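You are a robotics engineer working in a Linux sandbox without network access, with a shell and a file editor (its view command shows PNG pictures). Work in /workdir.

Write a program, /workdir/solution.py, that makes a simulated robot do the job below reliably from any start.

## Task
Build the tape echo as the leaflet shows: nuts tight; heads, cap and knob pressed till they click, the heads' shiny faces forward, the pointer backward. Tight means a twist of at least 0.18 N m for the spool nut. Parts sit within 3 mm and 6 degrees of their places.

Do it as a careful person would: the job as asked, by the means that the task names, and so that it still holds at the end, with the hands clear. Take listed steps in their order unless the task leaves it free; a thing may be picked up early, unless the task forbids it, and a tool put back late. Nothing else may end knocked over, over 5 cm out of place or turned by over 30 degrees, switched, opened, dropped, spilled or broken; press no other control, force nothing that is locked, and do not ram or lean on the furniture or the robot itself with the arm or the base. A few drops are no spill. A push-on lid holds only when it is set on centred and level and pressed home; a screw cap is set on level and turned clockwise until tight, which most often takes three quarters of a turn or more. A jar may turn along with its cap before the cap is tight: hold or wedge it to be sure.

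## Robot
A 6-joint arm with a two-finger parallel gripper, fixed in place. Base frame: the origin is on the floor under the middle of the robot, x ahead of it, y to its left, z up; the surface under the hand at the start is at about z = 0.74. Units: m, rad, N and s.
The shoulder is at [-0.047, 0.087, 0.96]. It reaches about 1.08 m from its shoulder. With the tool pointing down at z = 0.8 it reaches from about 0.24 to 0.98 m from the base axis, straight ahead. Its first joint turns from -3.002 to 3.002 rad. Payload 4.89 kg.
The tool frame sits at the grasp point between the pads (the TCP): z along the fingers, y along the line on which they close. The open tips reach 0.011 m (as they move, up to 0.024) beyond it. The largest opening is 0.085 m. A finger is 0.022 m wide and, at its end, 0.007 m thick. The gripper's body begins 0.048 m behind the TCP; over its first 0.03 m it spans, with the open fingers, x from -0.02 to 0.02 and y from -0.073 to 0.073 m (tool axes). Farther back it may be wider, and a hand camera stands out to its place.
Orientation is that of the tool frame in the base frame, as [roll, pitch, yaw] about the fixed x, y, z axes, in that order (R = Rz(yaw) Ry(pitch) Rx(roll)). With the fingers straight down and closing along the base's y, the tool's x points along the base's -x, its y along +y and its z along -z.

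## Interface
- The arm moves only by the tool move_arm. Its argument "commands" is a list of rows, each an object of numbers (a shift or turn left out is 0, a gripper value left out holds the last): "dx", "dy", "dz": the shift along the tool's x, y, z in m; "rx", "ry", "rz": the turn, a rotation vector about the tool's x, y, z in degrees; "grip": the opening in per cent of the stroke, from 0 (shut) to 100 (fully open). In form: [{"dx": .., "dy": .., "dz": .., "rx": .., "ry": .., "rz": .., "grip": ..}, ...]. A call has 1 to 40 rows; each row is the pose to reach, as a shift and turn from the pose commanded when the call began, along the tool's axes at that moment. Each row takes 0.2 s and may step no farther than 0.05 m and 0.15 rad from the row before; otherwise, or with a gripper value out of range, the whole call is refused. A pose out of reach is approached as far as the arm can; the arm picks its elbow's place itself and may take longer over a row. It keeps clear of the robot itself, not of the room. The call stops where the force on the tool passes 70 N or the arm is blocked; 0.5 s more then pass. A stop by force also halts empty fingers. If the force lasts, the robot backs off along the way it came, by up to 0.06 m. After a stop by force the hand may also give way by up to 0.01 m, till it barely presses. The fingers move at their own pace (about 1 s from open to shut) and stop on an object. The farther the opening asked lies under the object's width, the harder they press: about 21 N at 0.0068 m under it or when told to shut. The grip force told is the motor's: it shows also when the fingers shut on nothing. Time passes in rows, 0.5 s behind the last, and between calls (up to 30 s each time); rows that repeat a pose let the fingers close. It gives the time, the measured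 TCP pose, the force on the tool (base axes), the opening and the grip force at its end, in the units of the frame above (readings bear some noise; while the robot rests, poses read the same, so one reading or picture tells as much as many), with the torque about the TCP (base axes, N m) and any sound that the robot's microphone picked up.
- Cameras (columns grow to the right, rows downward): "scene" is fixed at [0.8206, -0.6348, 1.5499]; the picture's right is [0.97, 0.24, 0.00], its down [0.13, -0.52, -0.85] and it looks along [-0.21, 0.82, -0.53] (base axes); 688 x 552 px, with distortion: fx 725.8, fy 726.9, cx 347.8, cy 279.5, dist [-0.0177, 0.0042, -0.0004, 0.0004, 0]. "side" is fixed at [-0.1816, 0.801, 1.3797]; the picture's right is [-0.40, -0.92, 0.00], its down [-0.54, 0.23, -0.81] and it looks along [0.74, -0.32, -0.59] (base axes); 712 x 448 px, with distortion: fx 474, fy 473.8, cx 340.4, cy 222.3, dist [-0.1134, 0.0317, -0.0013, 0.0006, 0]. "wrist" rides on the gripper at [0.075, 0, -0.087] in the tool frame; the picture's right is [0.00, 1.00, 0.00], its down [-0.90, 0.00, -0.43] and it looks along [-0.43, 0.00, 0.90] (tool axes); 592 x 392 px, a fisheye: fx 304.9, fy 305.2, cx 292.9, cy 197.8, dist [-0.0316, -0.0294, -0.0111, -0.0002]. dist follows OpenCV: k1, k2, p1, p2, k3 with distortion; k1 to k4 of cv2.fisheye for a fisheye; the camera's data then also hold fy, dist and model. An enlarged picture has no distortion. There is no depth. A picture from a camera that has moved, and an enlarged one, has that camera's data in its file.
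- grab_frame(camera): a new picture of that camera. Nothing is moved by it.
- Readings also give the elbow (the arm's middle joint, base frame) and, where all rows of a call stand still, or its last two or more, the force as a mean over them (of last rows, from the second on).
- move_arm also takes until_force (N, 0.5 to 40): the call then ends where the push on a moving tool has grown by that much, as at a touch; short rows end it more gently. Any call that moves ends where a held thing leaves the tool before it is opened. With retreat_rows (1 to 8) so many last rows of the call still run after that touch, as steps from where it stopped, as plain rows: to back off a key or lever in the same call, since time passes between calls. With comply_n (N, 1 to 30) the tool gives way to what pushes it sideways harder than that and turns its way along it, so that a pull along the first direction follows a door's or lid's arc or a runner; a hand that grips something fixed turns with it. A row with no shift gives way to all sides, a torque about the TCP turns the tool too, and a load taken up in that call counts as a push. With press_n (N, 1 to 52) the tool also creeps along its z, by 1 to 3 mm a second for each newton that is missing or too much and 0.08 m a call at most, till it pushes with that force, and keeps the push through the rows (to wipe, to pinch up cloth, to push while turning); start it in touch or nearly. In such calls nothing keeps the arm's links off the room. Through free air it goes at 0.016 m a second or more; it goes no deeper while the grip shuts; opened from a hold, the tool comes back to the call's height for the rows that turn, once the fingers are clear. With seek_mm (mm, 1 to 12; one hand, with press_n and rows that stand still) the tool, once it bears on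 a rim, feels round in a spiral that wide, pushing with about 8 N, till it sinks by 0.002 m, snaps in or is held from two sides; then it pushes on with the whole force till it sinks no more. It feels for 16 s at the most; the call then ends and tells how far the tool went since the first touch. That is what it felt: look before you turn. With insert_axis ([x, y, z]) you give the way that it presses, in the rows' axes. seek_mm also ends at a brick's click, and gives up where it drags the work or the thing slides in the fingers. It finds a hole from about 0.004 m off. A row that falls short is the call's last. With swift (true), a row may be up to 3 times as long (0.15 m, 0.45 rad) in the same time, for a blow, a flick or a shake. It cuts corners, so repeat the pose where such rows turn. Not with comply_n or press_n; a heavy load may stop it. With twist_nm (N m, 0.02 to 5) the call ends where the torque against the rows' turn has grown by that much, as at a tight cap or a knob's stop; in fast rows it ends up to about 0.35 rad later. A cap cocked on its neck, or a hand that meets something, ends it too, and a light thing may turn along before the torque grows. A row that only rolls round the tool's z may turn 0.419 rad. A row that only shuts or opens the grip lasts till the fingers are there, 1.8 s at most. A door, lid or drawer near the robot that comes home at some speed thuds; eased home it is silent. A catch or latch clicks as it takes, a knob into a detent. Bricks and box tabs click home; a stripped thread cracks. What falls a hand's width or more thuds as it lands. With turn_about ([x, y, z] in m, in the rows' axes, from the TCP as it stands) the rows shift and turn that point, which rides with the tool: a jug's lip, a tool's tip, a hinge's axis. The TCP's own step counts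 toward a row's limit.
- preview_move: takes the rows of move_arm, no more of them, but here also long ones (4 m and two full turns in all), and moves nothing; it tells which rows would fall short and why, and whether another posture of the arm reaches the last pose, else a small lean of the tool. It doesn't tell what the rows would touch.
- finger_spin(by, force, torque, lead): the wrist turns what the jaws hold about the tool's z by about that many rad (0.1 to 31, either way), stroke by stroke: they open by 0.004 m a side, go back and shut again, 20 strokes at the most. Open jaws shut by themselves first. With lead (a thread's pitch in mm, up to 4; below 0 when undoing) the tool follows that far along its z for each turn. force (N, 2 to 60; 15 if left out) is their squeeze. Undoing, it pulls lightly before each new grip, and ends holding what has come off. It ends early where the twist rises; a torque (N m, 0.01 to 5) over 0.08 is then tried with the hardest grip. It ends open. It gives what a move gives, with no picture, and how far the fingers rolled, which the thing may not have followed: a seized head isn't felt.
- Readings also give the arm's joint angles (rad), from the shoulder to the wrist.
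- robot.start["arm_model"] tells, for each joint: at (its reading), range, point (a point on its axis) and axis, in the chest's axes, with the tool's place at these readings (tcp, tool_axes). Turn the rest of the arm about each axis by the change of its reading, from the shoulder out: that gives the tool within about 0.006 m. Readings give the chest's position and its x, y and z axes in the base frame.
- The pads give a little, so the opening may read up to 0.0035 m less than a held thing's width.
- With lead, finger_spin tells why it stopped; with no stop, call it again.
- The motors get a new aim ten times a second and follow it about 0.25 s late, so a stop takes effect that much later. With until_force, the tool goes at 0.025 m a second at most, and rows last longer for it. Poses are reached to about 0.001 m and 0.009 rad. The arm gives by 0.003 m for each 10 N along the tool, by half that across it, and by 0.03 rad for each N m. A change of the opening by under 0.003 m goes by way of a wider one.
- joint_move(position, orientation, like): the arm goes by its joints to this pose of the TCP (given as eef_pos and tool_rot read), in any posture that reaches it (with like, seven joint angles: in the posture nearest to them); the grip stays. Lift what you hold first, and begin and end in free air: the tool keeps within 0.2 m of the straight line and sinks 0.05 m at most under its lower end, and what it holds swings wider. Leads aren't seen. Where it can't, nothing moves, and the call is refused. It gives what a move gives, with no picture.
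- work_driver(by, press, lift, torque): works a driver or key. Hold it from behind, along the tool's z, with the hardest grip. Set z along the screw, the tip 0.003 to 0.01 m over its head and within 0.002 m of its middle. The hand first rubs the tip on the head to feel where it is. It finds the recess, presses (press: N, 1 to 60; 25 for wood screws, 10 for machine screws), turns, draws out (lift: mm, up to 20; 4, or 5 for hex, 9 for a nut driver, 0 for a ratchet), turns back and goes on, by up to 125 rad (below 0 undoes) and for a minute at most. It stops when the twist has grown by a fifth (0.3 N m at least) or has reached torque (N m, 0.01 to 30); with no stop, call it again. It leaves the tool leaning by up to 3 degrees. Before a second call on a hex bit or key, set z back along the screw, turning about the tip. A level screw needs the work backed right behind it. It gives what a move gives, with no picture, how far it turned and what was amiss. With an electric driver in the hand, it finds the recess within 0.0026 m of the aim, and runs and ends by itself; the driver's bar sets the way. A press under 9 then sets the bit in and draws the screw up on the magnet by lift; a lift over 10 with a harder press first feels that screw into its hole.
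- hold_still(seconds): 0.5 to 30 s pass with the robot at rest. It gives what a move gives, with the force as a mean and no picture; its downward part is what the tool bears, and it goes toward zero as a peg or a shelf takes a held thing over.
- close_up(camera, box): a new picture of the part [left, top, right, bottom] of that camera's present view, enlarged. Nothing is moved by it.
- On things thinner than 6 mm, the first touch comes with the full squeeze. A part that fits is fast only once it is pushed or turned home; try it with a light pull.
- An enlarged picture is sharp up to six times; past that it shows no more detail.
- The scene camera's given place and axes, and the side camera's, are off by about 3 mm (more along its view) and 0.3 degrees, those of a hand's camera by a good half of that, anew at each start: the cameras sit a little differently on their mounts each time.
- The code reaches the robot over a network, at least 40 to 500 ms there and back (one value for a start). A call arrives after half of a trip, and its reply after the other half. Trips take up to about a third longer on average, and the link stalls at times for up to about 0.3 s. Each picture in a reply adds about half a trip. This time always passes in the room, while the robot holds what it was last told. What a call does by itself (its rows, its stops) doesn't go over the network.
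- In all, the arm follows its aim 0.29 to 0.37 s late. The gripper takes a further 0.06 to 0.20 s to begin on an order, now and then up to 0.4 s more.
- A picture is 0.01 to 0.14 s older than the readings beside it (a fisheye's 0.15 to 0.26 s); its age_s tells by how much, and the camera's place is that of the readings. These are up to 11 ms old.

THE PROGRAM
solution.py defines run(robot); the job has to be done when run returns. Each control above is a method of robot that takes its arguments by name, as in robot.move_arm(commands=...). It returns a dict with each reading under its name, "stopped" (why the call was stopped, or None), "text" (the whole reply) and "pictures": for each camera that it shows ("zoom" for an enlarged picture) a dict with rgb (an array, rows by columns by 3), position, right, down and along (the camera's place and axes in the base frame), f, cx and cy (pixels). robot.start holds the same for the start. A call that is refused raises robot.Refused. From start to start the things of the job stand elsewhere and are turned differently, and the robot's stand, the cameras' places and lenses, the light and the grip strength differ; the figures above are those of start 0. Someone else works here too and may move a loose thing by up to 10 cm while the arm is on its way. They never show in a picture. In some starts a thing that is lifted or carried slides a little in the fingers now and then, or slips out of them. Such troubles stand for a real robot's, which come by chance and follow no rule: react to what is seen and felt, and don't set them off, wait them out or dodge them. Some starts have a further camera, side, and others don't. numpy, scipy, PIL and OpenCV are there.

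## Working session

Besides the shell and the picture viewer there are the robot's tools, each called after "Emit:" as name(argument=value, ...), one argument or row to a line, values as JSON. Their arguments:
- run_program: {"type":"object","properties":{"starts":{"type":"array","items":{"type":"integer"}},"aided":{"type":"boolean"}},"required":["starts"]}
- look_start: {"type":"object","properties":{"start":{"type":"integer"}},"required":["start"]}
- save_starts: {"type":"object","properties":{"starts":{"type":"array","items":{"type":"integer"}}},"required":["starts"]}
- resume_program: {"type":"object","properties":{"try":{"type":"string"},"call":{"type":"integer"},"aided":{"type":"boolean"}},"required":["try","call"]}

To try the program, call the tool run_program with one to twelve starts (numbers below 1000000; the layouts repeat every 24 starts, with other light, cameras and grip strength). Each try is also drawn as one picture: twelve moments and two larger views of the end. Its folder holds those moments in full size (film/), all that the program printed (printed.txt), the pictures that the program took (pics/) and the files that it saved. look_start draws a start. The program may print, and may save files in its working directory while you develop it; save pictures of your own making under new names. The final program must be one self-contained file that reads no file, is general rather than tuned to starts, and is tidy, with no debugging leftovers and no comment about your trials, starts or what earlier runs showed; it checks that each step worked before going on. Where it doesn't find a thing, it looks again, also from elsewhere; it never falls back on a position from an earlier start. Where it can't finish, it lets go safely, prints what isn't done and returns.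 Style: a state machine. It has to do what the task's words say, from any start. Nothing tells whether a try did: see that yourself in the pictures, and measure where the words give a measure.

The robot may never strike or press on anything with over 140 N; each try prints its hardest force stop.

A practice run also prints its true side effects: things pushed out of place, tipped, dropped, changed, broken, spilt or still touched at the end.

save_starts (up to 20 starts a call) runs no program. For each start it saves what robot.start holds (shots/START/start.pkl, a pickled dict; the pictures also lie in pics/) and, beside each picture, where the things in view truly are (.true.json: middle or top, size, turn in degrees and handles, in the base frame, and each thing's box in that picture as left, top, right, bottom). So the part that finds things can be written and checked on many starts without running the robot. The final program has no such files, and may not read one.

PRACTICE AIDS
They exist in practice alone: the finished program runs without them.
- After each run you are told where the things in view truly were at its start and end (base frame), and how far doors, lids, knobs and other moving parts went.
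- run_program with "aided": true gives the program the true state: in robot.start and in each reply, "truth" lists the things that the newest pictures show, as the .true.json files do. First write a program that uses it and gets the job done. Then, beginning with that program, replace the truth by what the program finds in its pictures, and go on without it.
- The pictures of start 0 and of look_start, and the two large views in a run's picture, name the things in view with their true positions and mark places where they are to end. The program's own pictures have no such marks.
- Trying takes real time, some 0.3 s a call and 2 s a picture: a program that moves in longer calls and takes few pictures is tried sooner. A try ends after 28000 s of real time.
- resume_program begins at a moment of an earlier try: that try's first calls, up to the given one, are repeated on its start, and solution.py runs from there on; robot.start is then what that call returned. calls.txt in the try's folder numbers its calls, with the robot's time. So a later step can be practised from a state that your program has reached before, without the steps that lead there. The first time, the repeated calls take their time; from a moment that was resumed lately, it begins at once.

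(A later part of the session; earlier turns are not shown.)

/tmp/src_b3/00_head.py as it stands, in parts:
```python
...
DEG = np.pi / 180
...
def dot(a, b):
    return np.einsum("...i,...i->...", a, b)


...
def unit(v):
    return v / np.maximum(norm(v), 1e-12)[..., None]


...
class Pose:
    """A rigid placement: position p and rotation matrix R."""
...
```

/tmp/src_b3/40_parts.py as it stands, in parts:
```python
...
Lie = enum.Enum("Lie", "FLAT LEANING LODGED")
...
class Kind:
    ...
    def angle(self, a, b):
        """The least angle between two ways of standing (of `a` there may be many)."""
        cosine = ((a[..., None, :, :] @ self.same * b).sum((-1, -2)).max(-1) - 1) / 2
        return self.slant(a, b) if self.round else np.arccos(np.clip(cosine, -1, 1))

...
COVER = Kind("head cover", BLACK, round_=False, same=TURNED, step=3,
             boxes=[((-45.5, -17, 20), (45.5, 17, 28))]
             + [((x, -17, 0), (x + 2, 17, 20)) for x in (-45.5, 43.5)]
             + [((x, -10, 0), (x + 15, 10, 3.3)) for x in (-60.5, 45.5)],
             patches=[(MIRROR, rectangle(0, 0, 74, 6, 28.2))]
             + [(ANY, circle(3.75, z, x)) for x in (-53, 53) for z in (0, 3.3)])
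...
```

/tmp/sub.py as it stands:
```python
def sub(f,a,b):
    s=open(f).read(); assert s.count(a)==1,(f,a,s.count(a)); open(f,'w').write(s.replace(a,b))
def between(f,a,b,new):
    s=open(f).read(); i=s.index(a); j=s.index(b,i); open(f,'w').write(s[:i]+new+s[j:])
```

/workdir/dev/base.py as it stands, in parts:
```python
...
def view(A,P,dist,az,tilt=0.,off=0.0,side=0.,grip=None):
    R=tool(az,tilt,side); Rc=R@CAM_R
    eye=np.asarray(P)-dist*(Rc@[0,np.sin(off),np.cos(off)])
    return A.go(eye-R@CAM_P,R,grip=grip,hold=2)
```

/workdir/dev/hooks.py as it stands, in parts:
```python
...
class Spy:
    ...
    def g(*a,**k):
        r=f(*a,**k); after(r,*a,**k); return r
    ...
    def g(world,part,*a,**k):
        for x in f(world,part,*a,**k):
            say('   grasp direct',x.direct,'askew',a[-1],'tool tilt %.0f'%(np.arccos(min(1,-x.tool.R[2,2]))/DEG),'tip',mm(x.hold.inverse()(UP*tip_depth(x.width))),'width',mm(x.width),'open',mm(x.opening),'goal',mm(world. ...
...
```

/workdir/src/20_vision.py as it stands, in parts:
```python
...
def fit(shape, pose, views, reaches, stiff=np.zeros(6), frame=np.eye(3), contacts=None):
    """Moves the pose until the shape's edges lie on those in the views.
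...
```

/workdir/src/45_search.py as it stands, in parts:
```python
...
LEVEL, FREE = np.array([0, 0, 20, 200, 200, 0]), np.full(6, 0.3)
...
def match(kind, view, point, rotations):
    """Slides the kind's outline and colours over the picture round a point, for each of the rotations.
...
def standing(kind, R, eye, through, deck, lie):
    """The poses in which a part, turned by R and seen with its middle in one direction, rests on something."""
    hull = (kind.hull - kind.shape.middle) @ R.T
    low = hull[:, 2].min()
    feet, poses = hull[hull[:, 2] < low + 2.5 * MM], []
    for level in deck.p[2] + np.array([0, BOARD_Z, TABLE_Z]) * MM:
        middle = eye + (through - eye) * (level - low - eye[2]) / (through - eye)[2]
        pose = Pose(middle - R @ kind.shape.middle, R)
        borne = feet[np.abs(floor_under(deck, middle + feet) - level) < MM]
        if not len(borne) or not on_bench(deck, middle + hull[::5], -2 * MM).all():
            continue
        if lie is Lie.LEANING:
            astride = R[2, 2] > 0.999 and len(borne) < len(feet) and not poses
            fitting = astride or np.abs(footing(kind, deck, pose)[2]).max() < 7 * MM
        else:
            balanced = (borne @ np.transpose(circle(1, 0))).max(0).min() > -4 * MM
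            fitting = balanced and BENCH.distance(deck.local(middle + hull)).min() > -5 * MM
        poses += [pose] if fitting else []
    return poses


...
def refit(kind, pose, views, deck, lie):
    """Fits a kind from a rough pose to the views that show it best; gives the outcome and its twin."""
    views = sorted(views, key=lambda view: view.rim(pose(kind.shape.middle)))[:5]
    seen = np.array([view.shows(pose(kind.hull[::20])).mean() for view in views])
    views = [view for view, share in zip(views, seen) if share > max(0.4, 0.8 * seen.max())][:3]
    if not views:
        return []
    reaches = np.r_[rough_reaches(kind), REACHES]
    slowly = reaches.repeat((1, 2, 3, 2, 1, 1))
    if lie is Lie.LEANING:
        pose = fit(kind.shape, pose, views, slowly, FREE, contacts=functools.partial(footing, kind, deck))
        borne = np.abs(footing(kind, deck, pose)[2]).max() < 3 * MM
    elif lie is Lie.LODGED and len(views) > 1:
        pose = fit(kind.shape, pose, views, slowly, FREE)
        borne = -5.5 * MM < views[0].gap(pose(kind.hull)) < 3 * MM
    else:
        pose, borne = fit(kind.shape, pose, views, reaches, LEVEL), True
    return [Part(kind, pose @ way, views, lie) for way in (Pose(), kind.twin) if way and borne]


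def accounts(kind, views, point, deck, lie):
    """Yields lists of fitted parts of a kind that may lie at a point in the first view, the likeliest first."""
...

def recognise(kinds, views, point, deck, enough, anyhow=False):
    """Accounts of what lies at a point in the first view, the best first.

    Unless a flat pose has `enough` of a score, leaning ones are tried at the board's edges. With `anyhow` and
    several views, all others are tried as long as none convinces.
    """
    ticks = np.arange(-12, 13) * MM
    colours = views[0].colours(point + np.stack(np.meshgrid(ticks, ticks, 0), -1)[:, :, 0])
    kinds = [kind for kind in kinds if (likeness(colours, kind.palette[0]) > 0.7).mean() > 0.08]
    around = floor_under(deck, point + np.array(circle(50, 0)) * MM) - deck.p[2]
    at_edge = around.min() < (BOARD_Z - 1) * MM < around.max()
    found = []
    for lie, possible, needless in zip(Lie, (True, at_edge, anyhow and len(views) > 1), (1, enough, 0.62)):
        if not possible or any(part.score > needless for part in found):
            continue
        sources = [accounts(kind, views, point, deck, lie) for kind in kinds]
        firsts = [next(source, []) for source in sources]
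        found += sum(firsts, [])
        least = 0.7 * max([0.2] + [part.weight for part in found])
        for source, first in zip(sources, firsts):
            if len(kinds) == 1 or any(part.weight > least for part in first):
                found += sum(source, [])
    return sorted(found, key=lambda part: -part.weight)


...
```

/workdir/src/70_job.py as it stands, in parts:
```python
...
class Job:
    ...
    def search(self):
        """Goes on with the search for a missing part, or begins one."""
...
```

```bash
cd /workdir; cat src/50_arm.py src/20_vision.py; cat dev/lodged_test.py dev/two.sh dev/build.sh
```

```text
# ---------------------------------------------------------------- the arm and its hand

FULL_OPENING = 0.085
CAMERA = Pose([0.075, 0, -0.087], turn([0, -25.43 * DEG, 0]) @ spin(90 * DEG))
GIVE = np.array([0.15, 0.15, 0.3]) * MM

# The hand as balls (x, y, z, radius) in mm: the body from the TCP, a finger from its pad's face and tip.
BODY_BALLS = [(0, 0, -85, 40), (0, -35, -85, 22), (0, 35, -85, 22), (0, 0, -125, 45), (0, 0, -165, 45),
              (0, 0, -205, 50), (85, 0, -98, 25), (58, 0, -115, 16),
              *((-46, y, z, 20) for y in (-8, 8) for z in (-88, -110))]
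FINGER_BALLS = [*((x, y, z, 1) for x in (-10, -3.5, 3.5, 10) for y in (1, 6.5) for z in (-1, -8)),
                *((x, 1, z, 1) for x in (-10, 10) for z in (-16, -26, -36)),
                *((x, 9, z, 6) for x in (-3, 3) for z in (-10, -19, -28)),
                *((x, y, z, 11) for x in (-8, 8) for y, z in ((11, -44), (21, -52)))]


def tip_depth(gap):
    """How far the finger tips reach beyond the TCP at an opening."""
    return np.sqrt(0.0572 ** 2 - (gap / 2 - 0.0055) ** 2) - 0.0332


def hand_balls(gap, padding=0.0):
    """The hand's balls in the tool's frame; `padding` makes the fingers wider and thicker, not longer."""
    finger = np.array(FINGER_BALLS, float) * MM
    finger[:, 0] += padding * np.sign(finger[:, 0])
    finger[:, 1] += padding * (finger[:, 1] > 2 * MM)
    finger += [0, gap / 2, tip_depth(gap), 0]
    knuckle = np.array([0, gap / 2 + 0.025, tip_depth(gap) - 0.051, 0.012])
    lever = np.array([0, 0.061, -0.063 - 0.28 * gap, 0.014])
    finger = np.vstack([finger, [knuckle + share * (lever - knuckle) for share in (0.35, 0.7, 1)]])
    return np.vstack([finger, finger * (1, -1, 1, 1), np.array(BODY_BALLS) * MM + [0, 0, 0, padding]])


def finger_shape(gap):
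    """What the fingers hide from the hand's camera."""
    y, z = gap / 2 / MM, tip_depth(gap) / MM
    blocks = [(11.6, -0.2, 16, -40, 0.8), (21, -3, 45, -90, -35)]
    return Shape(boxes=[((-x, min(s * (y + a), s * (y + b)), z + c), (x, max(s * (y + a), s * (y + b)), z + d))
                        for x, a, b, c, d in blocks for s in (-1, 1)], edged=False)


def attitude(yaw, pitch):
    """Tool axes with the camera towards `yaw` and the fingers pitched away from the camera's side."""
    yaw, pitch = np.broadcast_arrays(yaw, pitch)
    return spin(yaw) @ turn(pitch[..., None] * [0, 1.0, 0]) @ np.diag([1.0, -1, -1])


def straight(start, end, step=0.04):
    """Poses on the straight way to the end, the end included."""
    twist = turn_of(start.R.T @ end.R)
    count = int(max(norm(end.p - start.p) / step, norm(twist) / 0.14)) + 1
    return [Pose(start.p + (end.p - start.p) * t, start.R @ turn(twist * t))
            for t in np.arange(1, count + 1) / count]


class Kinematics:
    """Closed-form kinematics of the arm (elbow up), with lengths taken from the robot's own model."""

    def __init__(self, start):
        model = start["arm_model"]
        chest = Pose(start["chest position"], np.transpose(start["chest axes"]))
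        points, axes = chest(model["point"]), np.array(model["axis"]) @ chest.R.T
        self.base = points[0]
        self.upper = norm(np.cross(points[3] - points[1], axes[1]))
        self.fore = norm(np.cross(points[4] - points[3], axes[1]))
        self.offset = (points[5] - points[0]) @ axes[1]
        self.wrist = abs((points[6] - points[5]) @ axes[5])
        self.hand = (chest(model["tcp"]) - points[5]) @ axes[6]
        self.limits = np.array(model["range"])[[0, 1, 3, 4, 5, 6]]

    def solve(self, p, R):
        """Joint angles (..., 6) for tool poses; NaN where a pose is out of reach."""
        x, z = R[..., 0], R[..., 2]
        w = p - self.hand * z - self.base
        with np.errstate(invalid="ignore", divide="ignore"):
            pan = heading(w) - np.arcsin(self.offset / norm(w[..., :2]))
            out = np.stack([np.cos(pan), np.sin(pan), 0 * pan], -1)
            lean = np.arctan2(dot(z, out), -z[..., 2])
            a = dot(w, out) - self.wrist * np.cos(lean)
            b = w[..., 2] - self.wrist * np.sin(lean)
            elbow = np.arccos((a * a + b * b - self.upper ** 2 - self.fore ** 2) / (2 * self.upper * self.fore))
            lift = np.arctan2(a, b) - np.arctan2(self.fore * np.sin(elbow), self.upper + self.fore * np.cos(elbow))
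            back = -(out * np.cos(lean)[..., None] + UP * np.sin(lean)[..., None])
            sway = np.arccos(dot(z, np.cross(UP, out)))
            roll = np.arctan2(dot(np.cross(back, x), z), dot(back, x))
        return np.stack([pan, lift, elbow, lift + elbow + lean, sway, roll], -1)

    def allows(self, q, bend=0.16):
        """Tells which joint angles keep off the joints' ends, the stretched elbow and the folded wrist."""
        return (((q > self.limits[:, 0] + 0.06) & (q < self.limits[:, 1] - 0.06)).all(-1) & (q[..., 2] > bend)
                & (q[..., 2] < 2.5) & (q[..., 3] < 3.0) & (np.abs(q[..., 4] - np.pi / 2) < 1.1))

    def chain(self, q):
        """Tool position, tool axes and points along the forearm and wrist for joint angles (..., 6)."""
        pan, lift, elbow, pitch, sway, roll = (q[..., i, None] for i in range(6))
        out = np.concatenate([np.cos(pan), np.sin(pan), 0 * pan], -1)
        side = np.cross(UP, out)
        lean = pitch - lift - elbow
        back = -(out * np.cos(lean) + UP * np.sin(lean))
        z = (out * np.sin(lean) - UP * np.cos(lean)) * np.sin(sway) + side * np.cos(sway)
        x = back * np.cos(roll) + np.cross(z, back) * np.sin(roll)
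        forearm = self.fore * (out * np.sin(lift + elbow) + UP * np.cos(lift + elbow))
        first = self.base + self.upper * (out * np.sin(lift) + UP * np.cos(lift)) + forearm
        second = first + self.offset * side
        last = second - self.wrist * back
        links = [first - share * forearm for share in (0, 0.25, 0.5)] + [(first + second) / 2, second, last]
        return last + self.hand * z, np.stack([x, np.cross(z, x), z], -1), np.stack(links, -2)

    def sweep(self, start, end):
        """Poses on the way by the joints to the end, the end included."""
        a, b = self.solve(start.p, start.R), self.solve(end.p, end.R)
        p, R, _ = self.chain(np.linspace(a, b, 201))
        effort = np.maximum(norm(np.diff(p, axis=0)) / 0.045, norm(turn_of(R[1:] @ R[:-1].swapaxes(1, 2))) / 0.14)
        effort = np.r_[0, np.cumsum(effort + 1e-9)]
        shares = np.interp(np.linspace(0, effort[-1], int(effort[-1]) + 2), effort, np.linspace(0, 1, 201))
        p, R, _ = self.chain(a + shares[1:, None] * (b - a))
        return [Pose(*pose) for pose in zip(p, R)]


class Arm:
    """The robot's controls, with moves given as tool poses in the base frame."""

    def __init__(self, robot):
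        self.robot = robot
        self.kinematics = Kinematics(robot.start)
        self.lens = robot.start["pictures"]["wrist"]
        self.heard = ""
        self._read(robot.start)
        self.aim, self.opening = self.pose, FULL_OPENING

    def _read(self, reply):
        self.pose = Pose(reply["eef_pos"], Rotation.from_euler("xyz", reply["tool_rot"]).as_matrix())
        self.force = np.array(reply.get("mean force", reply["ft_force"]), float)
        self.torque = np.array(reply["torque"], float)
        self.gap, self.squeeze, self.stopped = reply["finger_gap"], reply["gripper_force"], reply["stopped"]
        self.heard += str(reply.get("heard") or "")

    def joints(self):
        return self.kinematics.solve(self.aim.p, self.aim.R)

    def follow(self, poses, opening=None, rest=0, **options):
        """Runs through the poses, rests for some rows and tells whether nothing stopped the tool.

        The fingers narrow before the way and widen after it.
        """
        old = self.opening
        new = old if opening is None else float(np.clip(opening, 0, FULL_OPENING))
        steps = [(self.aim, new)] * (new < old) + [(pose, min(old, new)) for pose in poses]
        steps += [([self.aim, *poses][-1], new)] * max(rest, new > old)
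        for first in range(0, len(steps), 40):
            rows = []
            for pose, gap in steps[first:first + 40]:
                step = self.aim.inverse() @ pose
                values = np.round([*step.p, *turn_of(step.R) / DEG, gap / FULL_OPENING * 100], 6)
                rows.append(dict(zip(("dx", "dy", "dz", "rx", "ry", "rz", "grip"), map(float, values))))
            self._read(self.robot.move_arm(commands=rows, **options))
            self.opening = gap
            self._track(pose, "press_n" in options)
            if self.stopped:
                return False
        return True

    def _track(self, aim, crept=False):
        """Keeps `aim`, the pose that the next rows start from, in step with what the robot did."""
        loaded = norm(self.force) > 3
        commanded = self.pose.p - loaded * self.pose.R @ (GIVE * (self.force @ self.pose.R))
        turned = norm(turn_of(aim.R.T @ self.pose.R)) > (0.05 if loaded else 0.012)
        shifted = self.stopped or crept or norm(commanded - aim.p) > 3 * MM
        self.aim = Pose(commanded if shifted else aim.p, self.pose.R if turned else aim.R)

    def move(self, goal, step=0.04, **options):
        return self.follow(straight(self.aim, goal, step), **options)

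    def grip(self, opening):
        self.follow([], opening)

    def roll(self, angle, step=0.41, **options):
        """Turns the tool about its own axis and tells whether nothing stopped it."""
        count = int(abs(angle) / step) + 1
        rows = [{"rz": float(angle / DEG * (i + 1) / count)} for i in range(count)]
        self._read(self.robot.move_arm(commands=rows, **options))
        self._track(self.aim @ Pose(R=spin(angle)))
        return not self.stopped

    def press(self, force, **options):
        """Pushes with a force, then takes the load off again."""
        self.follow([], rest=8, press_n=force, **options)
        self.relax()

    def relax(self):
        if norm(self.force) > 3:
            self.move(Pose(self.pose.p, self.aim.R))

    def settle(self, goal, slack):
        """Corrects the tool's place until it lies within the slack (for each base axis) of the goal."""
        for _ in range(3):
            miss = goal.p - self.pose.p
            if (np.abs(miss) <= slack).all():
                break
            self.aim = Pose(goal.p - 0.8 * miss, self.aim.R)
            self.move(goal)

    def close_up(self, point, radius):
        """An enlarged picture from the hand's camera of what lies within a radius of a point."""
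        middle = (self.pose @ CAMERA).local(point)
        rim = middle + radius * np.array([(1, 0, 0), (0, 1, 0), (-1, 0, 0), (0, -1, 0)]) @ swing(UP, unit(middle)).T
        angle = np.arctan2(norm(rim[:, :2]), rim[:, 2])
        angle *= np.polyval([*self.lens["dist"][::-1], 1], angle ** 2)
        pixels = (self.lens["cx"], self.lens["cy"]) + self.lens["f"] * angle[:, None] * unit(rim[:, :2])
        size = np.array(self.lens["rgb"].shape[1::-1]) - 1
        low = np.clip(pixels.min(0), 0, size - 40)
        box = [int(value) for value in (*low, *np.clip(pixels.max(0), low + 40, size))]
        return self.robot.close_up(camera="wrist", box=box)["pictures"]["zoom"]


# ---------------------------------------------------------------- pictures and fitting

class View:
    """An enlarged (distortion-free) picture with its camera.

    `mount` corrects the camera's given place, `white` is the colour that the deck's plate has in it.
    `screens` are the bodies known to be there, `props` those that may have been moved, each as (shape, pose).
    """

    def __init__(self, picture, mount=Pose(), white=np.zeros(3)):
        axes = np.array([picture["right"], picture["down"], picture["along"]], float).T
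        self.given = Pose(picture["position"], Rotation.from_matrix(axes).as_matrix())
        self.camera = self.given @ mount
        self.f = float(picture["f"])
        self.centre = np.array([picture["cx"], picture["cy"]]) - 0.5
        self.rgb = cv2.GaussianBlur(np.asarray(picture["rgb"], np.float32), (0, 0), 0.9)
        self.tone = np.log(self.rgb + 20)
        self.size = np.array(self.rgb.shape[1::-1])
        self.white, self.screens, self.props = white, [], []

    def project(self, points):
        q = self.camera.local(points)
        return self.centre + self.f * q[..., :2] / np.maximum(q[..., 2:], 1e-3)

    def rays(self, pixels):
        q = (pixels - self.centre) / self.f
        return unit(np.concatenate([q, np.ones_like(q[..., :1])], -1)) @ self.camera.R.T

    def on_level(self, pixels, z):
        rays = self.rays(pixels)
        return self.camera.p + rays * (z - self.camera.p[2]) / np.minimum(rays[..., 2:], -1e-3)

    def scale(self, point):
        """Pixels for a metre at a point."""
        return self.f / max(self.camera.local(point)[2], 0.01)

    def rim(self, points):
        """How far out in the picture points lie: 0 in its middle, 1 at its border."""
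        return np.abs(2 * self.project(points) / self.size - 1).max(-1)

    def shows(self, points, margin=3):
        """Tells which points lie in the picture with none of the known bodies in front of them."""
        pixels = self.project(points)
        clear = ((pixels > margin) & (pixels < self.size - 1 - margin)).all(-1)
        for shape, pose in self.screens:
            clear &= ~shape.blocks(pose.local(points), pose.local(self.camera.p))
        return clear

    def gap(self, points):
        """The least distance of points from the known bodies; it is negative only for points within a screen."""
        gaps = [shape.distance(pose.local(points)).min() for shape, pose in self.screens + self.props]
        return min(*gaps[:len(self.screens)], np.abs(gaps).min())

    def sample(self, image, pixels):
        flat = pixels.reshape(-1, pixels.shape[-2], 2).astype(np.float32)
        values = cv2.remap(image, flat, None, cv2.INTER_LINEAR, borderMode=cv2.BORDER_REPLICATE)
        return values.reshape(pixels.shape[:-1] + image.shape[2:])

    def colours(self, points):
        """Lightness, redness and blueness at the points, as logarithms and against the plate's colour."""
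        red, green, blue = np.moveaxis(np.log(self.sample(self.rgb, self.project(points)) + 8), -1, 0)
        return np.stack([(red + green + blue) / 3, red - green, blue - green], -1) - self.white

    def edges(self, shape, pose, reach):
        """Looks for the shape's edges within `reach` of where the pose puts them.

        Gives the edge points, the normals of the planes through the eye and the edges found, the
        points' distances from these planes and a trust in each from 0 to 1.
        """
        points, tangents, seen = shape.outline(pose.local(self.camera.p))
        points, tangents = pose(points[seen]), tangents[seen] @ pose.R.T
        seen = self.shows(points)
        points, tangents = points[seen], tangents[seen]
        if not len(points):
            return points, points, np.zeros(0), np.zeros(0)
        pixels = self.project(points)
        along = unit(self.project(points + 1e-4 * tangents) - pixels)
        across = along[:, ::-1] * (-1, 1)
        span = max(1.5, reach * self.scale(points.mean(0)))
        stride = max(0.5, min(1.0, span / 12))
        lag = int(round(1.25 / stride))
        steps = stride * np.arange(-int(span / stride) - lag - 1, int(span / stride) + lag + 2)
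        line = pixels[:, None] + across[:, None] * steps[:, None]
        wide = np.clip(0.25 * shape.step * self.scale(points.mean(0)), 1, 3)
        strips = np.array([self.sample(self.tone, line + k * wide * along[:, None]) for k in (-1, 0, 1)])
        jumps = strips[:, :, 2 * lag:] - strips[:, :, :-2 * lag]
        jump = np.maximum(norm(jumps.mean(0)) - 0.5 * norm(jumps[0] - jumps[2]), 0)
        before, here, after = jump[:, :-2], jump[:, 1:-1], jump[:, 2:]
        steps = steps[lag + 1:-lag - 1]
        trust = here ** 2 / (here ** 2 + 0.07 ** 2) * ((here >= before) & (here > after))
        merit = trust * here ** 0.25 * np.exp(-0.8 * (steps / span) ** 2)
        k = np.arange(len(points)), merit.argmax(1)
        fine = 0.5 * (before[k] - after[k]) / np.minimum(before[k] - 2 * here[k] + after[k], -1e-6)
        found = pixels + across * (steps[k[1]] + stride * np.clip(fine, -1, 1))[:, None]
        normals = unit(np.cross(self.rays(found), self.rays(found + along)))
        return points, normals, dot(normals, points - self.camera.p), trust[k]


def fit(shape, pose, views, reaches, stiff=np.zeros(6), frame=np.eye(3), contacts=None):
    """Moves the pose until the shape's edges lie on those in the views.

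    `stiff` holds the pose near its start: three shifts and three turns along the axes of `frame`, each as
    a number of edge points that pull it back. `contacts` gives for a pose the points that must touch
    something, with the normals and the gaps there.
    """
    start, lever = pose, shape.radius
    for reach in reaches:
        found = [view.edges(shape, pose, reach) for view in views]
        count = sum(len(edges[0]) for edges in found)
        if count < 8:
            break
        if contacts:
            points, normals, gaps = contacts(pose)
            found.append((points, normals, gaps, np.full(len(gaps), 0.1 * count * reach / MM)))
        points, normals, misses, trust = map(np.concatenate, zip(*found))
        slopes = np.c_[normals @ frame, np.cross(points - pose.p, normals) @ frame / lever]
        drift = np.r_[(pose.p - start.p) @ frame, turn_of(pose.R @ start.R.T) @ frame * lever]
        step, weights = np.zeros(6), trust.copy()
        for width in (0.7, 0.45, 0.3):
            weights[:count] = (trust / (1 + ((misses + slopes @ step) / (width * reach)) ** 2) ** 2)[:count]
            normal = slopes.T * weights @ slopes + np.diag(stiff + 0.05)
            step = -np.linalg.solve(normal, slopes.T @ (weights * misses) + stiff * drift)
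        pose = Pose(pose.p + frame @ step[:3], turn(frame @ step[3:] / lever) @ pose.R)
    return pose


def support(shape, pose, views, slack):
    """The share of the shape's visible edges that the views show, and these edges' length in a view."""
    _, _, misses, trust = map(np.concatenate, zip(*(v.edges(shape, pose, 1.5 * slack) for v in views)))
    share = (trust * np.exp(-0.5 * (misses / slack) ** 2)).sum() / (len(trust) + 5)
    return float(share), len(trust) * shape.step / len(views)


def evenness(shape, pose, view, slack):
    """How well a view shows the shape's edges in their worst direction, against all of them."""
    _, normals, misses, trust = view.edges(shape, pose, 1.5 * slack)
    shown = trust * np.exp(-0.5 * (misses / slack) ** 2)
    weights = np.cos(heading(normals @ view.camera.R) - np.arange(8)[:, None] * np.pi / 8) ** 6
    share = (shown.sum() + 0.1) / (len(shown) + 1)
    return ((weights @ shown / share + 1) / (weights.sum(1) + 1)).min()


def calibrate(shape, pose, mount, views, reaches):
    """Fits a level body's place and the camera's true place on its mount to views from several sides."""
    lever = 0.2
    doubt = np.r_[np.full(4, 1e-3), np.full(3, 0.1), np.full(3, 0.8)]
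    for reach in reaches:
        found = []
        for view in views:
            view.camera = view.given @ mount
            points, normals, misses, trust = view.edges(shape, pose, reach)
            axes = view.given.R
            found.append((np.c_[normals, np.cross(points - pose.p, normals)[:, 2] / lever, -normals @ axes,
                                np.cross(normals, points - view.camera.p) @ axes / lever], misses, trust))
        slopes, misses, trust = map(np.concatenate, zip(*found))
        drift = np.r_[np.zeros(4), mount.p, turn_of(mount.R) * lever]
        step = np.zeros(10)
        for width in (0.7, 0.45, 0.3):
            weights = trust / (1 + ((misses + slopes @ step) / (width * reach)) ** 2) ** 2
            step = -np.linalg.solve(slopes.T * weights @ slopes + np.diag(doubt),
                                    slopes.T @ (weights * misses) + doubt * drift)
        pose = Pose(pose.p + step[:3], spin(step[3] / lever) @ pose.R)
        mount = Pose(mount.p + step[4:7], turn(step[7:] / lever) @ mount.R)
    for view in views:
        view.camera = view.given @ mount
    return pose, mount
exec(open('/workdir/dev/replay.py').read())
import pickle
kind=COVER
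if os.environ.get('X'): exec(open(os.environ['X']).read())
for run,ns,ds,T,b in pickle.load(open('/tmp/lodged%s.pkl'%sys.argv[1],'rb')):
    views=[view_of(d) for d in ds]; deck=views[0].deck; T=Part(kind,Pose(*T),views); s=''; t0=time.time()
    for order in (views,views[::-1]):
        F=sum(accounts(kind,order,b,deck,Lie.LODGED),[]); F.sort(key=lambda p:-p.weight)
        s+=' | '+' '.join('%.2f/%.0fmm/%.0f'%(p.score,norm(p.middle()-T.middle())/MM,kind.angle(p.pose.R,T.pose.R)/DEG) for p in F[:3])
    print(run,ns,'true %.2f'%T.score,s,'%.0fs'%(time.time()-t0),flush=True)
export OMP_NUM_THREADS=1 OPENBLAS_NUM_THREADS=1; (timeout 550 python3 $1 0 > /tmp/o0 2>&1 & timeout 550 python3 $1 1 > /tmp/o1 2>&1; wait); cat /tmp/o0 /tmp/o1
python3 -c "
import cv2,numpy as np; cv2.imwrite('/tmp/o.png',np.vstack([cv2.imread('/tmp/o0.png'),cv2.imread('/tmp/o1.png')]))" 2>/dev/null
cd /workdir; cat src/*.py "$@" > solution.py; python3 -c "import ast;ast.parse(open('solution.py').read())"; wc -l solution.py; date
```

```bash
cd /workdir; cp -r src /tmp/src_024; cat > /tmp/e1.py <<'EOF'
exec(open('/tmp/sub.py').read())
f='src/45_search.py'
sub(f,'''    slowly = reaches.repeat((1, 2, 3, 2, 1, 1))
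    if lie is Lie.LEANING:
        pose = fit(kind.shape, pose, views, slowly, FREE, contacts=functools.partial(footing, kind, deck))
''','''    if lie is Lie.LEANING:
        pose = fit(kind.shape, pose, views, reaches.repeat((1, 2, 3, 2, 1, 1)), FREE,
                   contacts=functools.partial(footing, kind, deck))
''')
sub(f,'''        pose = fit(kind.shape, pose, views, slowly, FREE)
        borne = -5.5''','''        pose = fit(kind.shape, pose, views, reaches.repeat((3, 4, 6, 3, 1, 1)), FREE)
        borne = -5.5''')
sub(f,'''def recognise(kinds, views, point, deck, enough, anyhow=False):''','''def crossings(kind, views, point, deck, lie):
    """Like `accounts`, for a long part: it is matched in two views, and lies where the lines of sight cross."""
    rotations, eyes = kind.rotations[lie], [view.camera.p for view in views[:2]]
    rotations, base = rotations[(rotations[:, 2, 2] > 0.6) | (rotations[:, 2, 2] < -0.8)], eyes[1] - eyes[0]
    for _ in range(2):
        weights, middles = zip(*(match(kind, view, point, rotations) for view in views[:2]))
        first, second = (unit(middle - eye) for middle, eye in zip(middles, eyes))
        across = np.cross(first, second)
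        middles = eyes[0] + first * (dot(np.cross(base, second), across) / (dot(across, across) + 1e-9))[:, None]
        weights = np.sqrt(weights[0] * weights[1]) * np.exp(-(4 * unit(across) @ base / kind.shape.radius) ** 2)
        point = middles[weights.argmax()]
    for _ in range(5):
        R, middle = rotations[weights.argmax()], middles[weights.argmax()]
        weights[kind.angle(rotations, R) < 15 * DEG] = 0
        yield refit(kind, Pose(middle - R @ kind.shape.middle, R), views, deck, lie)


def recognise(kinds, views, point, deck, enough, anyhow=False):''')
sub(f,'''        sources = [accounts(kind, views, point, deck, lie) for kind in kinds]
''','''        sources = [(crossings if kind is COVER and lie is Lie.LODGED else accounts)(kind, views, point, deck, lie)
                   for kind in kinds]
''')
EOF
python3 /tmp/e1.py; sed -i 's/sum(accounts(kind,order/sum(crossings(kind,order/' dev/lodged_test.py; sh dev/build.sh; head -30 dev/replay.py; sh dev/two.sh dev/lodged_test.py
```

```text
1932 solution.py
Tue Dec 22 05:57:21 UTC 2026
# views from the log.pkl of hooks.py runs
exec(open('/workdir/dev/det.py').read())
from pics import load as load_log
def view_of(d):
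    pic=dict(d['pic'],rgb=cv2.imdecode(d['pic']['rgb'],1)); v=View(pic,Pose(*d['mount']),d['white']); deck=Pose(*d['deck'])
    v.screens=[(BENCH,deck),(POSTS,deck),(LEAFLET,deck@LEAFLET_FOOT),(finger_shape(d['gap']),Pose(*d['tool']))]+[(BYNAME[n].shape,Pose(*p)) for n,p in d['fitted']]
    v.d=d; v.deck=deck; v.props=[(BYNAME[n].shape,Pose(*p)) for n,p in d["loose"]]
    return v
021_start1 (162, 163) true 0.57  | 0.24/11mm/22 0.13/41mm/135 0.13/52mm/140 | 0.31/6mm/23 0.19/38mm/24 0.13/17mm/37 6s
021_start1 (165, 166) true 0.38  | 0.41/4mm/11 0.41/5mm/16 0.34/9mm/22 | 0.42/4mm/15 0.33/10mm/22 0.34/9mm/22 8s
021_start1 (167, 168) true 0.40  | 0.64/2mm/3 0.32/5mm/14 0.28/12mm/27 | 0.64/2mm/3 0.34/6mm/13 0.29/13mm/27 8s
024_start48 (67, 68) true 0.69  | 0.73/1mm/3 0.48/3mm/11 0.42/2mm/14 | 0.73/1mm/3 0.43/2mm/14 0.39/6mm/21 8s
024_start49 (56, 57) true 0.65  | 0.73/1mm/5 | 0.74/1mm/5 8s
024_start47 (68, 69) true 0.62  | 0.57/2mm/6 0.48/3mm/10 | 0.55/2mm/8 0.48/3mm/10 8s
024_start47 (70, 71) true 0.63  | 0.59/0mm/5 0.56/3mm/7 0.39/2mm/19 | 0.59/1mm/5 0.58/2mm/5 0.39/5mm/20 8s
024_start47 (75, 74) true 0.50  | 0.64/1mm/3 0.53/3mm/8 0.31/8mm/27 | 0.59/2mm/3 0.58/2mm/4 0.39/3mm/17 8s
024_start52 (59, 60) true 0.55  | 0.67/1mm/5 0.40/3mm/13 0.20/9mm/27 | 0.35/5mm/14 0.27/7mm/27 8s
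```

```bash
cd /workdir; cat dev/hooks.py; grep -h -i "gap" runs/023_start3[2-4]/log.txt | head -12
```

```text
# ======== practice-only logging
import pickle, time, traceback
class Log:
    f=None; pk=None; job=None; truth={}; t0=time.time(); n=0; state=''; t=0
def say(*a):
    if Log.f is None: Log.f=open('log.txt','w')
    print(*a,file=Log.f,flush=True)
def keep(**d):
    if Log.pk is None: Log.pk=open('log.pkl','wb')
    pickle.dump(d,Log.pk); Log.pk.flush()
def PP(p): return None if p is None else (p.p,p.R)
def mm(v,n=1): return np.round(np.asarray(v)*1000,n).tolist()
def show(part):
    w=Log.job.world; m=part.middle(); s=part.lie.name[:4]+' %s sc %.2f w %.3f at %s tilt %.1f yaw %.1f'%(part.kind.name,part.score,part.weight,mm(w.deck.local(m)),part.pose.tilt()/DEG,heading(w.deck.R.T@part.pose.R[:,0])/DEG)
    T=[t for t in Log.truth if t['name']==part.kind.name]
    if T:
        t=min(T,key=lambda t:norm(m-t['centre'])); s+=' | err %s true tilt %s yaw %.0f'%(mm(m-t['centre']),t['tilt'],wrap(t['yaw']*DEG-heading(w.deck.R[:,0]))/DEG)
    return s
class Spy:
    def __init__(s,robot): s.r=robot; s.start=robot.start; s.Refused=robot.Refused
    def __getattr__(s,name):
        def call(**kw):
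            try: r=getattr(s.r,name)(**kw)
            except s.Refused as e: say('    REFUSED',name,e); print('REFUSED',Log.state,str(e)[:200]); raise
            if r.get('truth'): Log.truth=r['truth']
            if 'eef_pos' in r:
                Log.t=r['t']; w=Log.job.world; p=np.array(r['eef_pos']); o={k:(len(v) if k=='commands' else np.round(v,2).tolist()) for k,v in kw.items()}
                extra=[l[:110] for l in r['text'].split('\n') if not l.startswith(('joint','elbow','chest','truth','tool_rot','eef','ft_f','torque','finger_gap','gripper','t:','mean force'))]
                say('    %.1f'%r['t'],name[:5],*['%s=%s'%(k[:5],v) for k,v in o.items()],'->',mm(w.deck.local(p) if w else p),'F',r.get('mean force',r['ft_force']),'Tz',r['torque'][2],'gap %.1f'%(r['finger_gap']*1000),'g',r['gripper_force'],'q6 %.2f'%r['joint angles'][6],' | '.join(extra))
            elif 'zoom' in r['pictures']: Log.pic=r['pictures']['zoom']
            return r
        return call
def _wrap(owner,name,after):
    f=owner[name] if isinstance(owner,dict) else getattr(owner,name)
    def g(*a,**k):
        r=f(*a,**k); after(r,*a,**k); return r
    owner.__setitem__(name,g) if isinstance(owner,dict) else setattr(owner,name,g)
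def _pic(view,job,point,radius,*a,**k):
    Log.n+=1; view.n=Log.n; w=job.world
    keep(what='pic',n=Log.n,state=Log.state,t=Log.t,pic=dict(Log.pic,rgb=cv2.imencode('.jpg',Log.pic['rgb'],[cv2.IMWRITE_JPEG_QUALITY,97])[1]),tool=PP(job.arm.pose),gap=job.arm.gap,mount=PP(job.mount),white=job.white,deck=PP(w.deck),point=point,truth=Log.truth,
         hold=PP(job.hold),part=job.part and (job.part.kind.name,PP(job.part.pose)),seat=job.seat and SEATS.index(job.seat),loose=[(p.kind.name,PP(p.pose)) for p in w.loose],fitted=[(p.kind.name,PP(p.pose)) for p in w.fitted])
    say('    picture',Log.n)
def _res(tag,part):
    say('  ',tag,show(part)); keep(what='fit',n=Log.n,tag=tag,kind=part.kind.name,pose=PP(part.pose),score=part.score)
_wrap(Job,'picture',_pic)
_wrap(globals(),'find_parts',lambda r,*a,**k:[_res('found',p) for p in r])
_wrap(globals(),'on_post',lambda r,*a,**k:_res('on_post',r))
def _hand(r,kind,tool,hold,view):
    _res('in_hand',r); h=tool.inverse()@r.pose; say('     change',mm(h(kind.shape.middle)-hold(kind.shape.middle)),(turn_of(h.R@hold.R.T)/DEG).round(1).tolist())
_wrap(globals(),'in_hand',_hand)
_wrap(globals(),'find_strays',lambda r,*a,**k:[_res('stray',p) for p in r])
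def _rec(r,kinds,*a,**k):
    if Log.state.startswith('INSPECT') and a[-1]==0.8: [_res('recognise',p) for p in r[:2]]
_wrap(globals(),'recognise',_rec)
_wrap(globals(),'refit',lambda r,*a:[_res('fresh',p) for p in r[:1] if Log.state.startswith('PICK')])
_wrap(globals(),'calibrate',lambda r,*a:say('   calibrated',r[0].p.round(4),heading(r[0].R[:,0])/DEG,mm(r[1].p),mm(turn_of(r[1].R)),[round(support(DECK_MARKS,r[0],[v],.8*MM)[0],2) for v in a[3]]))
def _grasps(f):
    def g(world,part,*a,**k):
        for x in f(world,part,*a,**k):
            say('   grasp direct',x.direct,'askew',a[-1],'tool tilt %.0f'%(np.arccos(min(1,-x.tool.R[2,2]))/DEG),'tip',mm(x.hold.inverse()(UP*tip_depth(x.width))),'width',mm(x.width),'open',mm(x.opening),'goal',mm(world.deck.local(x.tool.p))); yield x
    return g
grasps=_grasps(grasps)
def run(robot):
    job=Log.job=Job(Spy(robot)); trace=[]
    for st in State:
        if st is not State.END:
            def wrapped(f=getattr(job,st.name.lower()),st=st):
                Log.state='%s %s'%(st.name,job.seat.kind.name if job.seat else ''); say(Log.state,'[real %.0f s, robot %.0f s]'%(time.time()-Log.t0,Log.t))
                if st is State.CHOOSE: trace.append('|')
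                else: trace.append(st.name[:3].lower() if st.name in 'INSPECT PICK CARRY INSERT CHECK'.split() else st.name)
                return f()
            setattr(job,st.name.lower(),wrapped)
    if 'prepare' in globals(): prepare(job,robot)
    try: job.run()
    except Exception: print(traceback.format_exc()[-900:]); say(traceback.format_exc())
    print(' '.join(trace).replace('ins pic car ins che','.').replace(' | ',' ')[-700:],'real %.0f s'%(time.time()-Log.t0))
    3.3 move_ comma=11 -> [-10.1, -17.9, 269.5] F [-0.06, 0.47, 0.04] Tz -0.01 gap 85.2 g 0.0 q6 -0.28 
    7.3 move_ comma=15 -> [-108.2, -27.3, 170.3] F [-0.03, 0.01, 0.25] Tz 0.01 gap 85.2 g 0.1 q6 1.61 
    10.2 move_ comma=9 -> [-25.1, -38.3, 93.5] F [-0.2, 0.11, 0.1] Tz 0.02 gap 85.2 g 0.0 q6 0.56 
    13.0 move_ comma=9 -> [-18.6, -102.6, 151.8] F [-0.32, 0.04, 0.22] Tz 0.02 gap 85.2 g 0.1 q6 -0.33 
    16.3 move_ comma=11 -> [-17.3, -43.5, 95.1] F [0.17, 0.22, -0.09] Tz -0.02 gap 85.2 g 0.1 q6 -1.43 
    19.1 move_ comma=9 -> [57.7, -19.8, 208.3] F [-0.21, 0.0, 0.39] Tz 0.01 gap 85.2 g 0.2 q6 -2.30 
    21.7 move_ comma=7 -> [148.2, -39.0, 213.5] F [0.23, -0.52, 0.24] Tz -0.03 gap 85.2 g 0.0 q6 -2.02 
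    24.1 move_ comma=7 -> [168.9, 80.5, 211.9] F [0.18, 0.16, 0.18] Tz 0.01 gap 85.2 g 0.0 q6 -2.52 
    26.4 move_ comma=6 -> [270.7, 91.1, 188.2] F [0.38, -0.47, 0.21] Tz 0.0 gap 85.2 g 0.0 q6 -2.34 
    28.8 move_ comma=7 -> [329.8, -44.8, 212.6] F [-0.25, -0.59, 0.09] Tz 0.02 gap 85.2 g 0.1 q6 -2.24 
    31.2 move_ comma=7 -> [288.2, -160.8, 212.2] F [-1.11, -0.16, 0.0] Tz -0.01 gap 85.2 g 0.1 q6 -1.75 
    33.6 move_ comma=7 -> [118.7, -159.3, 213.5] F [-0.61, 0.24, -0.36] Tz 0.02 gap 85.2 g 0.0 q6 -1.53 
```

```bash
cd /workdir; cat dev/hand_test.py; cat dev/hand_data.py | head -40; ls /tmp/*.pkl
```

```text
exec(open('/workdir/dev/hand_data.py').read())
out=collections.defaultdict(list)
for run,n,k,v,tool,hold,tr,t in hand_cases():
    p=in_hand(k,tool,hold,v); h=tool.inverse()@p.pose; d=h(k.shape.middle)-hold(k.shape.middle)
    out[k.name].append('%s/%d(%.1f %.1f %.1f p%.0f s%.2f|%.1f %.1f %.1f)'%(run.split('t')[-1],n,*d/MM,(turn_of(h.R@hold.R.T))[1]/DEG,p.score,*tr/MM))
for k,r in out.items(): print(k,'\n   ',' '.join(r))
exec(open('/workdir/dev/replay.py').read())
def hand_cases(pattern=('017','019')):
    for run in sorted(sum((glob.glob('/workdir/runs/%s*'%p) for p in pattern),[])):
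        L=load_log(run.split('/')[-1]); P={d['n']:d for d in L if d['what']=='pic'}; last=None
        for f in L:
            if f['what']=='fit' and f['tag']=='fresh': last=None
            if f['what']=='fit' and f['tag']=='in_hand':
                v=view_of(P[f['n']]); k=BYNAME[f['kind']]; tool=Pose(*v.d['tool']); hold=last=last or Pose(*v.d['hold'])
                m=(tool@hold)(k.shape.middle); t=min([t for t in v.d['truth'] if t['name']==k.name],key=lambda t:norm(m-t['centre']))
                yield run[-9:],f['n'],k,v,tool,hold,tool.local(t['centre'])-hold(k.shape.middle),t
/tmp/found0.pkl
/tmp/found1.pkl
/tmp/found12.pkl
/tmp/found14.pkl
/tmp/found15.pkl
/tmp/found17.pkl
/tmp/found2.pkl
/tmp/found20.pkl
/tmp/found23.pkl
/tmp/found5.pkl
/tmp/found6.pkl
/tmp/found9.pkl
/tmp/lodged0.pkl
/tmp/lodged1.pkl
/tmp/log.pkl
```

```bash
cd /workdir; cat > /tmp/gaps.py <<'EOF'
import glob,re,collections
import numpy as np
out=collections.defaultdict(list)
for f in sorted(glob.glob('runs/02[234]_start*/log.txt')):
    L=open(f).read().split('\n'); g=None; kind=None
    for i,l in enumerate(L):
        m=re.match(r'PICK (.*) \[',l)
        if m: kind=m.group(1)
        m=re.search(r'grasp direct (\w+) askew (\w+).*width ([\d.]+)',l)
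        if m: g=(m.group(1),m.group(2),float(m.group(3)))
        m=re.search(r'gap ([\d.]+) g ([\d.]+)',l)
        if m and g and float(m.group(2))>8:
            out[(kind,g[0],g[1])].append((float(m.group(1))-g[2],f[5:16],g[2])); g=None
for k,v in sorted(out.items()):
    d=np.array([x[0] for x in v]); print(k,len(v),np.percentile(d,[0,10,50,90,100]).round(1),[(round(x[0],1),x[1]) for x in v if x[0]>1][:4])
EOF
python3 /tmp/gaps.py
```

```text
('capstan sleeve', 'False', 'False') 7 [-0.7 -0.6  0.1  0.9  1.9] [(1.9, '024_start55')]
('capstan sleeve', 'False', 'True') 1 [-2.1 -2.1 -2.1 -2.1 -2.1] []
('capstan sleeve', 'True', 'False') 35 [-0.9 -0.7 -0.3  0.   0.3] []
('empty spool', 'False', 'False') 1 [-0.2 -0.2 -0.2 -0.2 -0.2] []
('empty spool', 'True', 'False') 30 [-3.  -2.3 -0.6 -0.2  0.1] []
('erase head', 'False', 'False') 9 [-0.2 -0.1 -0.1  0.2  0.3] []
('erase head', 'True', 'False') 37 [-21.8  -0.2   0.    0.1   0.2] []
('full spool', 'False', 'False') 4 [-2.3 -2.2 -1.9 -1.6 -1.5] []
('full spool', 'True', 'False') 36 [-58.   -2.9  -1.9  -0.2   0.2] []
('guide roller', 'False', 'False') 14 [-0.6 -0.5 -0.1  0.   0.3] []
('guide roller', 'True', 'False') 104 [-22.   -1.2  -0.6  -0.2   0.1] []
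('head cover', 'False', 'False') 34 [-0.3 -0.2 -0.1  0.2  0.3] []
('head cover', 'False', 'True') 1 [-2.3 -2.3 -2.3 -2.3 -2.3] []
('head cover', 'True', 'False') 56 [-26.2  -0.3   0.    0.2   0.6] []
('pinch roller', 'False', 'False') 10 [-1.5 -1.3 -0.4 -0.1  0.1] []
('pinch roller', 'True', 'False') 34 [-1.7 -1.3 -0.4 -0.1  0.1] []
('play head', 'False', 'False') 13 [-0.9 -0.2  0.   0.2  0.3] []
('play head', 'False', 'True') 1 [-6.9 -6.9 -6.9 -6.9 -6.9] []
('play head', 'True', 'False') 37 [-0.3 -0.2  0.   0.2  0.3] []
('record head', 'False', 'False') 17 [-22.   -0.2   0.    0.2   0.5] []
('record head', 'False', 'True') 1 [-4. -4. -4. -4. -4.] []
('record head', 'True', 'False') 37 [-0.3 -0.1  0.   0.2  0.6] []
('roller cap', 'False', 'False') 25 [-18.   -1.   -0.3   0.1   4. ] [(4.0, '024_start51'), (4.0, '024_start51')]
('roller cap', 'False', 'True') 1 [-11.9 -11.9 -11.9 -11.9 -11.9] []
('roller cap', 'True', 'False') 54 [-18.   -0.6  -0.2   0.1   3.7] [(3.4, '024_start51'), (3.7, '024_start51')]
('speed knob', 'False', 'False') 13 [-1.2 -0.8 -0.4  3.1  4.1] [(4.1, '024_start49'), (3.5, '024_start49'), (1.5, '024_start50')]
('speed knob', 'True', 'False') 39 [-0.7 -0.6 -0.3 -0.1  0.1] []
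('spool nut', 'False', 'False') 35 [-14.1  -4.3  -0.8  -0.1   0. ] []
('spool nut', 'False', 'True') 1 [-2.1 -2.1 -2.1 -2.1 -2.1] []
('spool nut', 'True', 'False') 71 [-25.9  -1.3  -0.4   0.1   0.3] []
```

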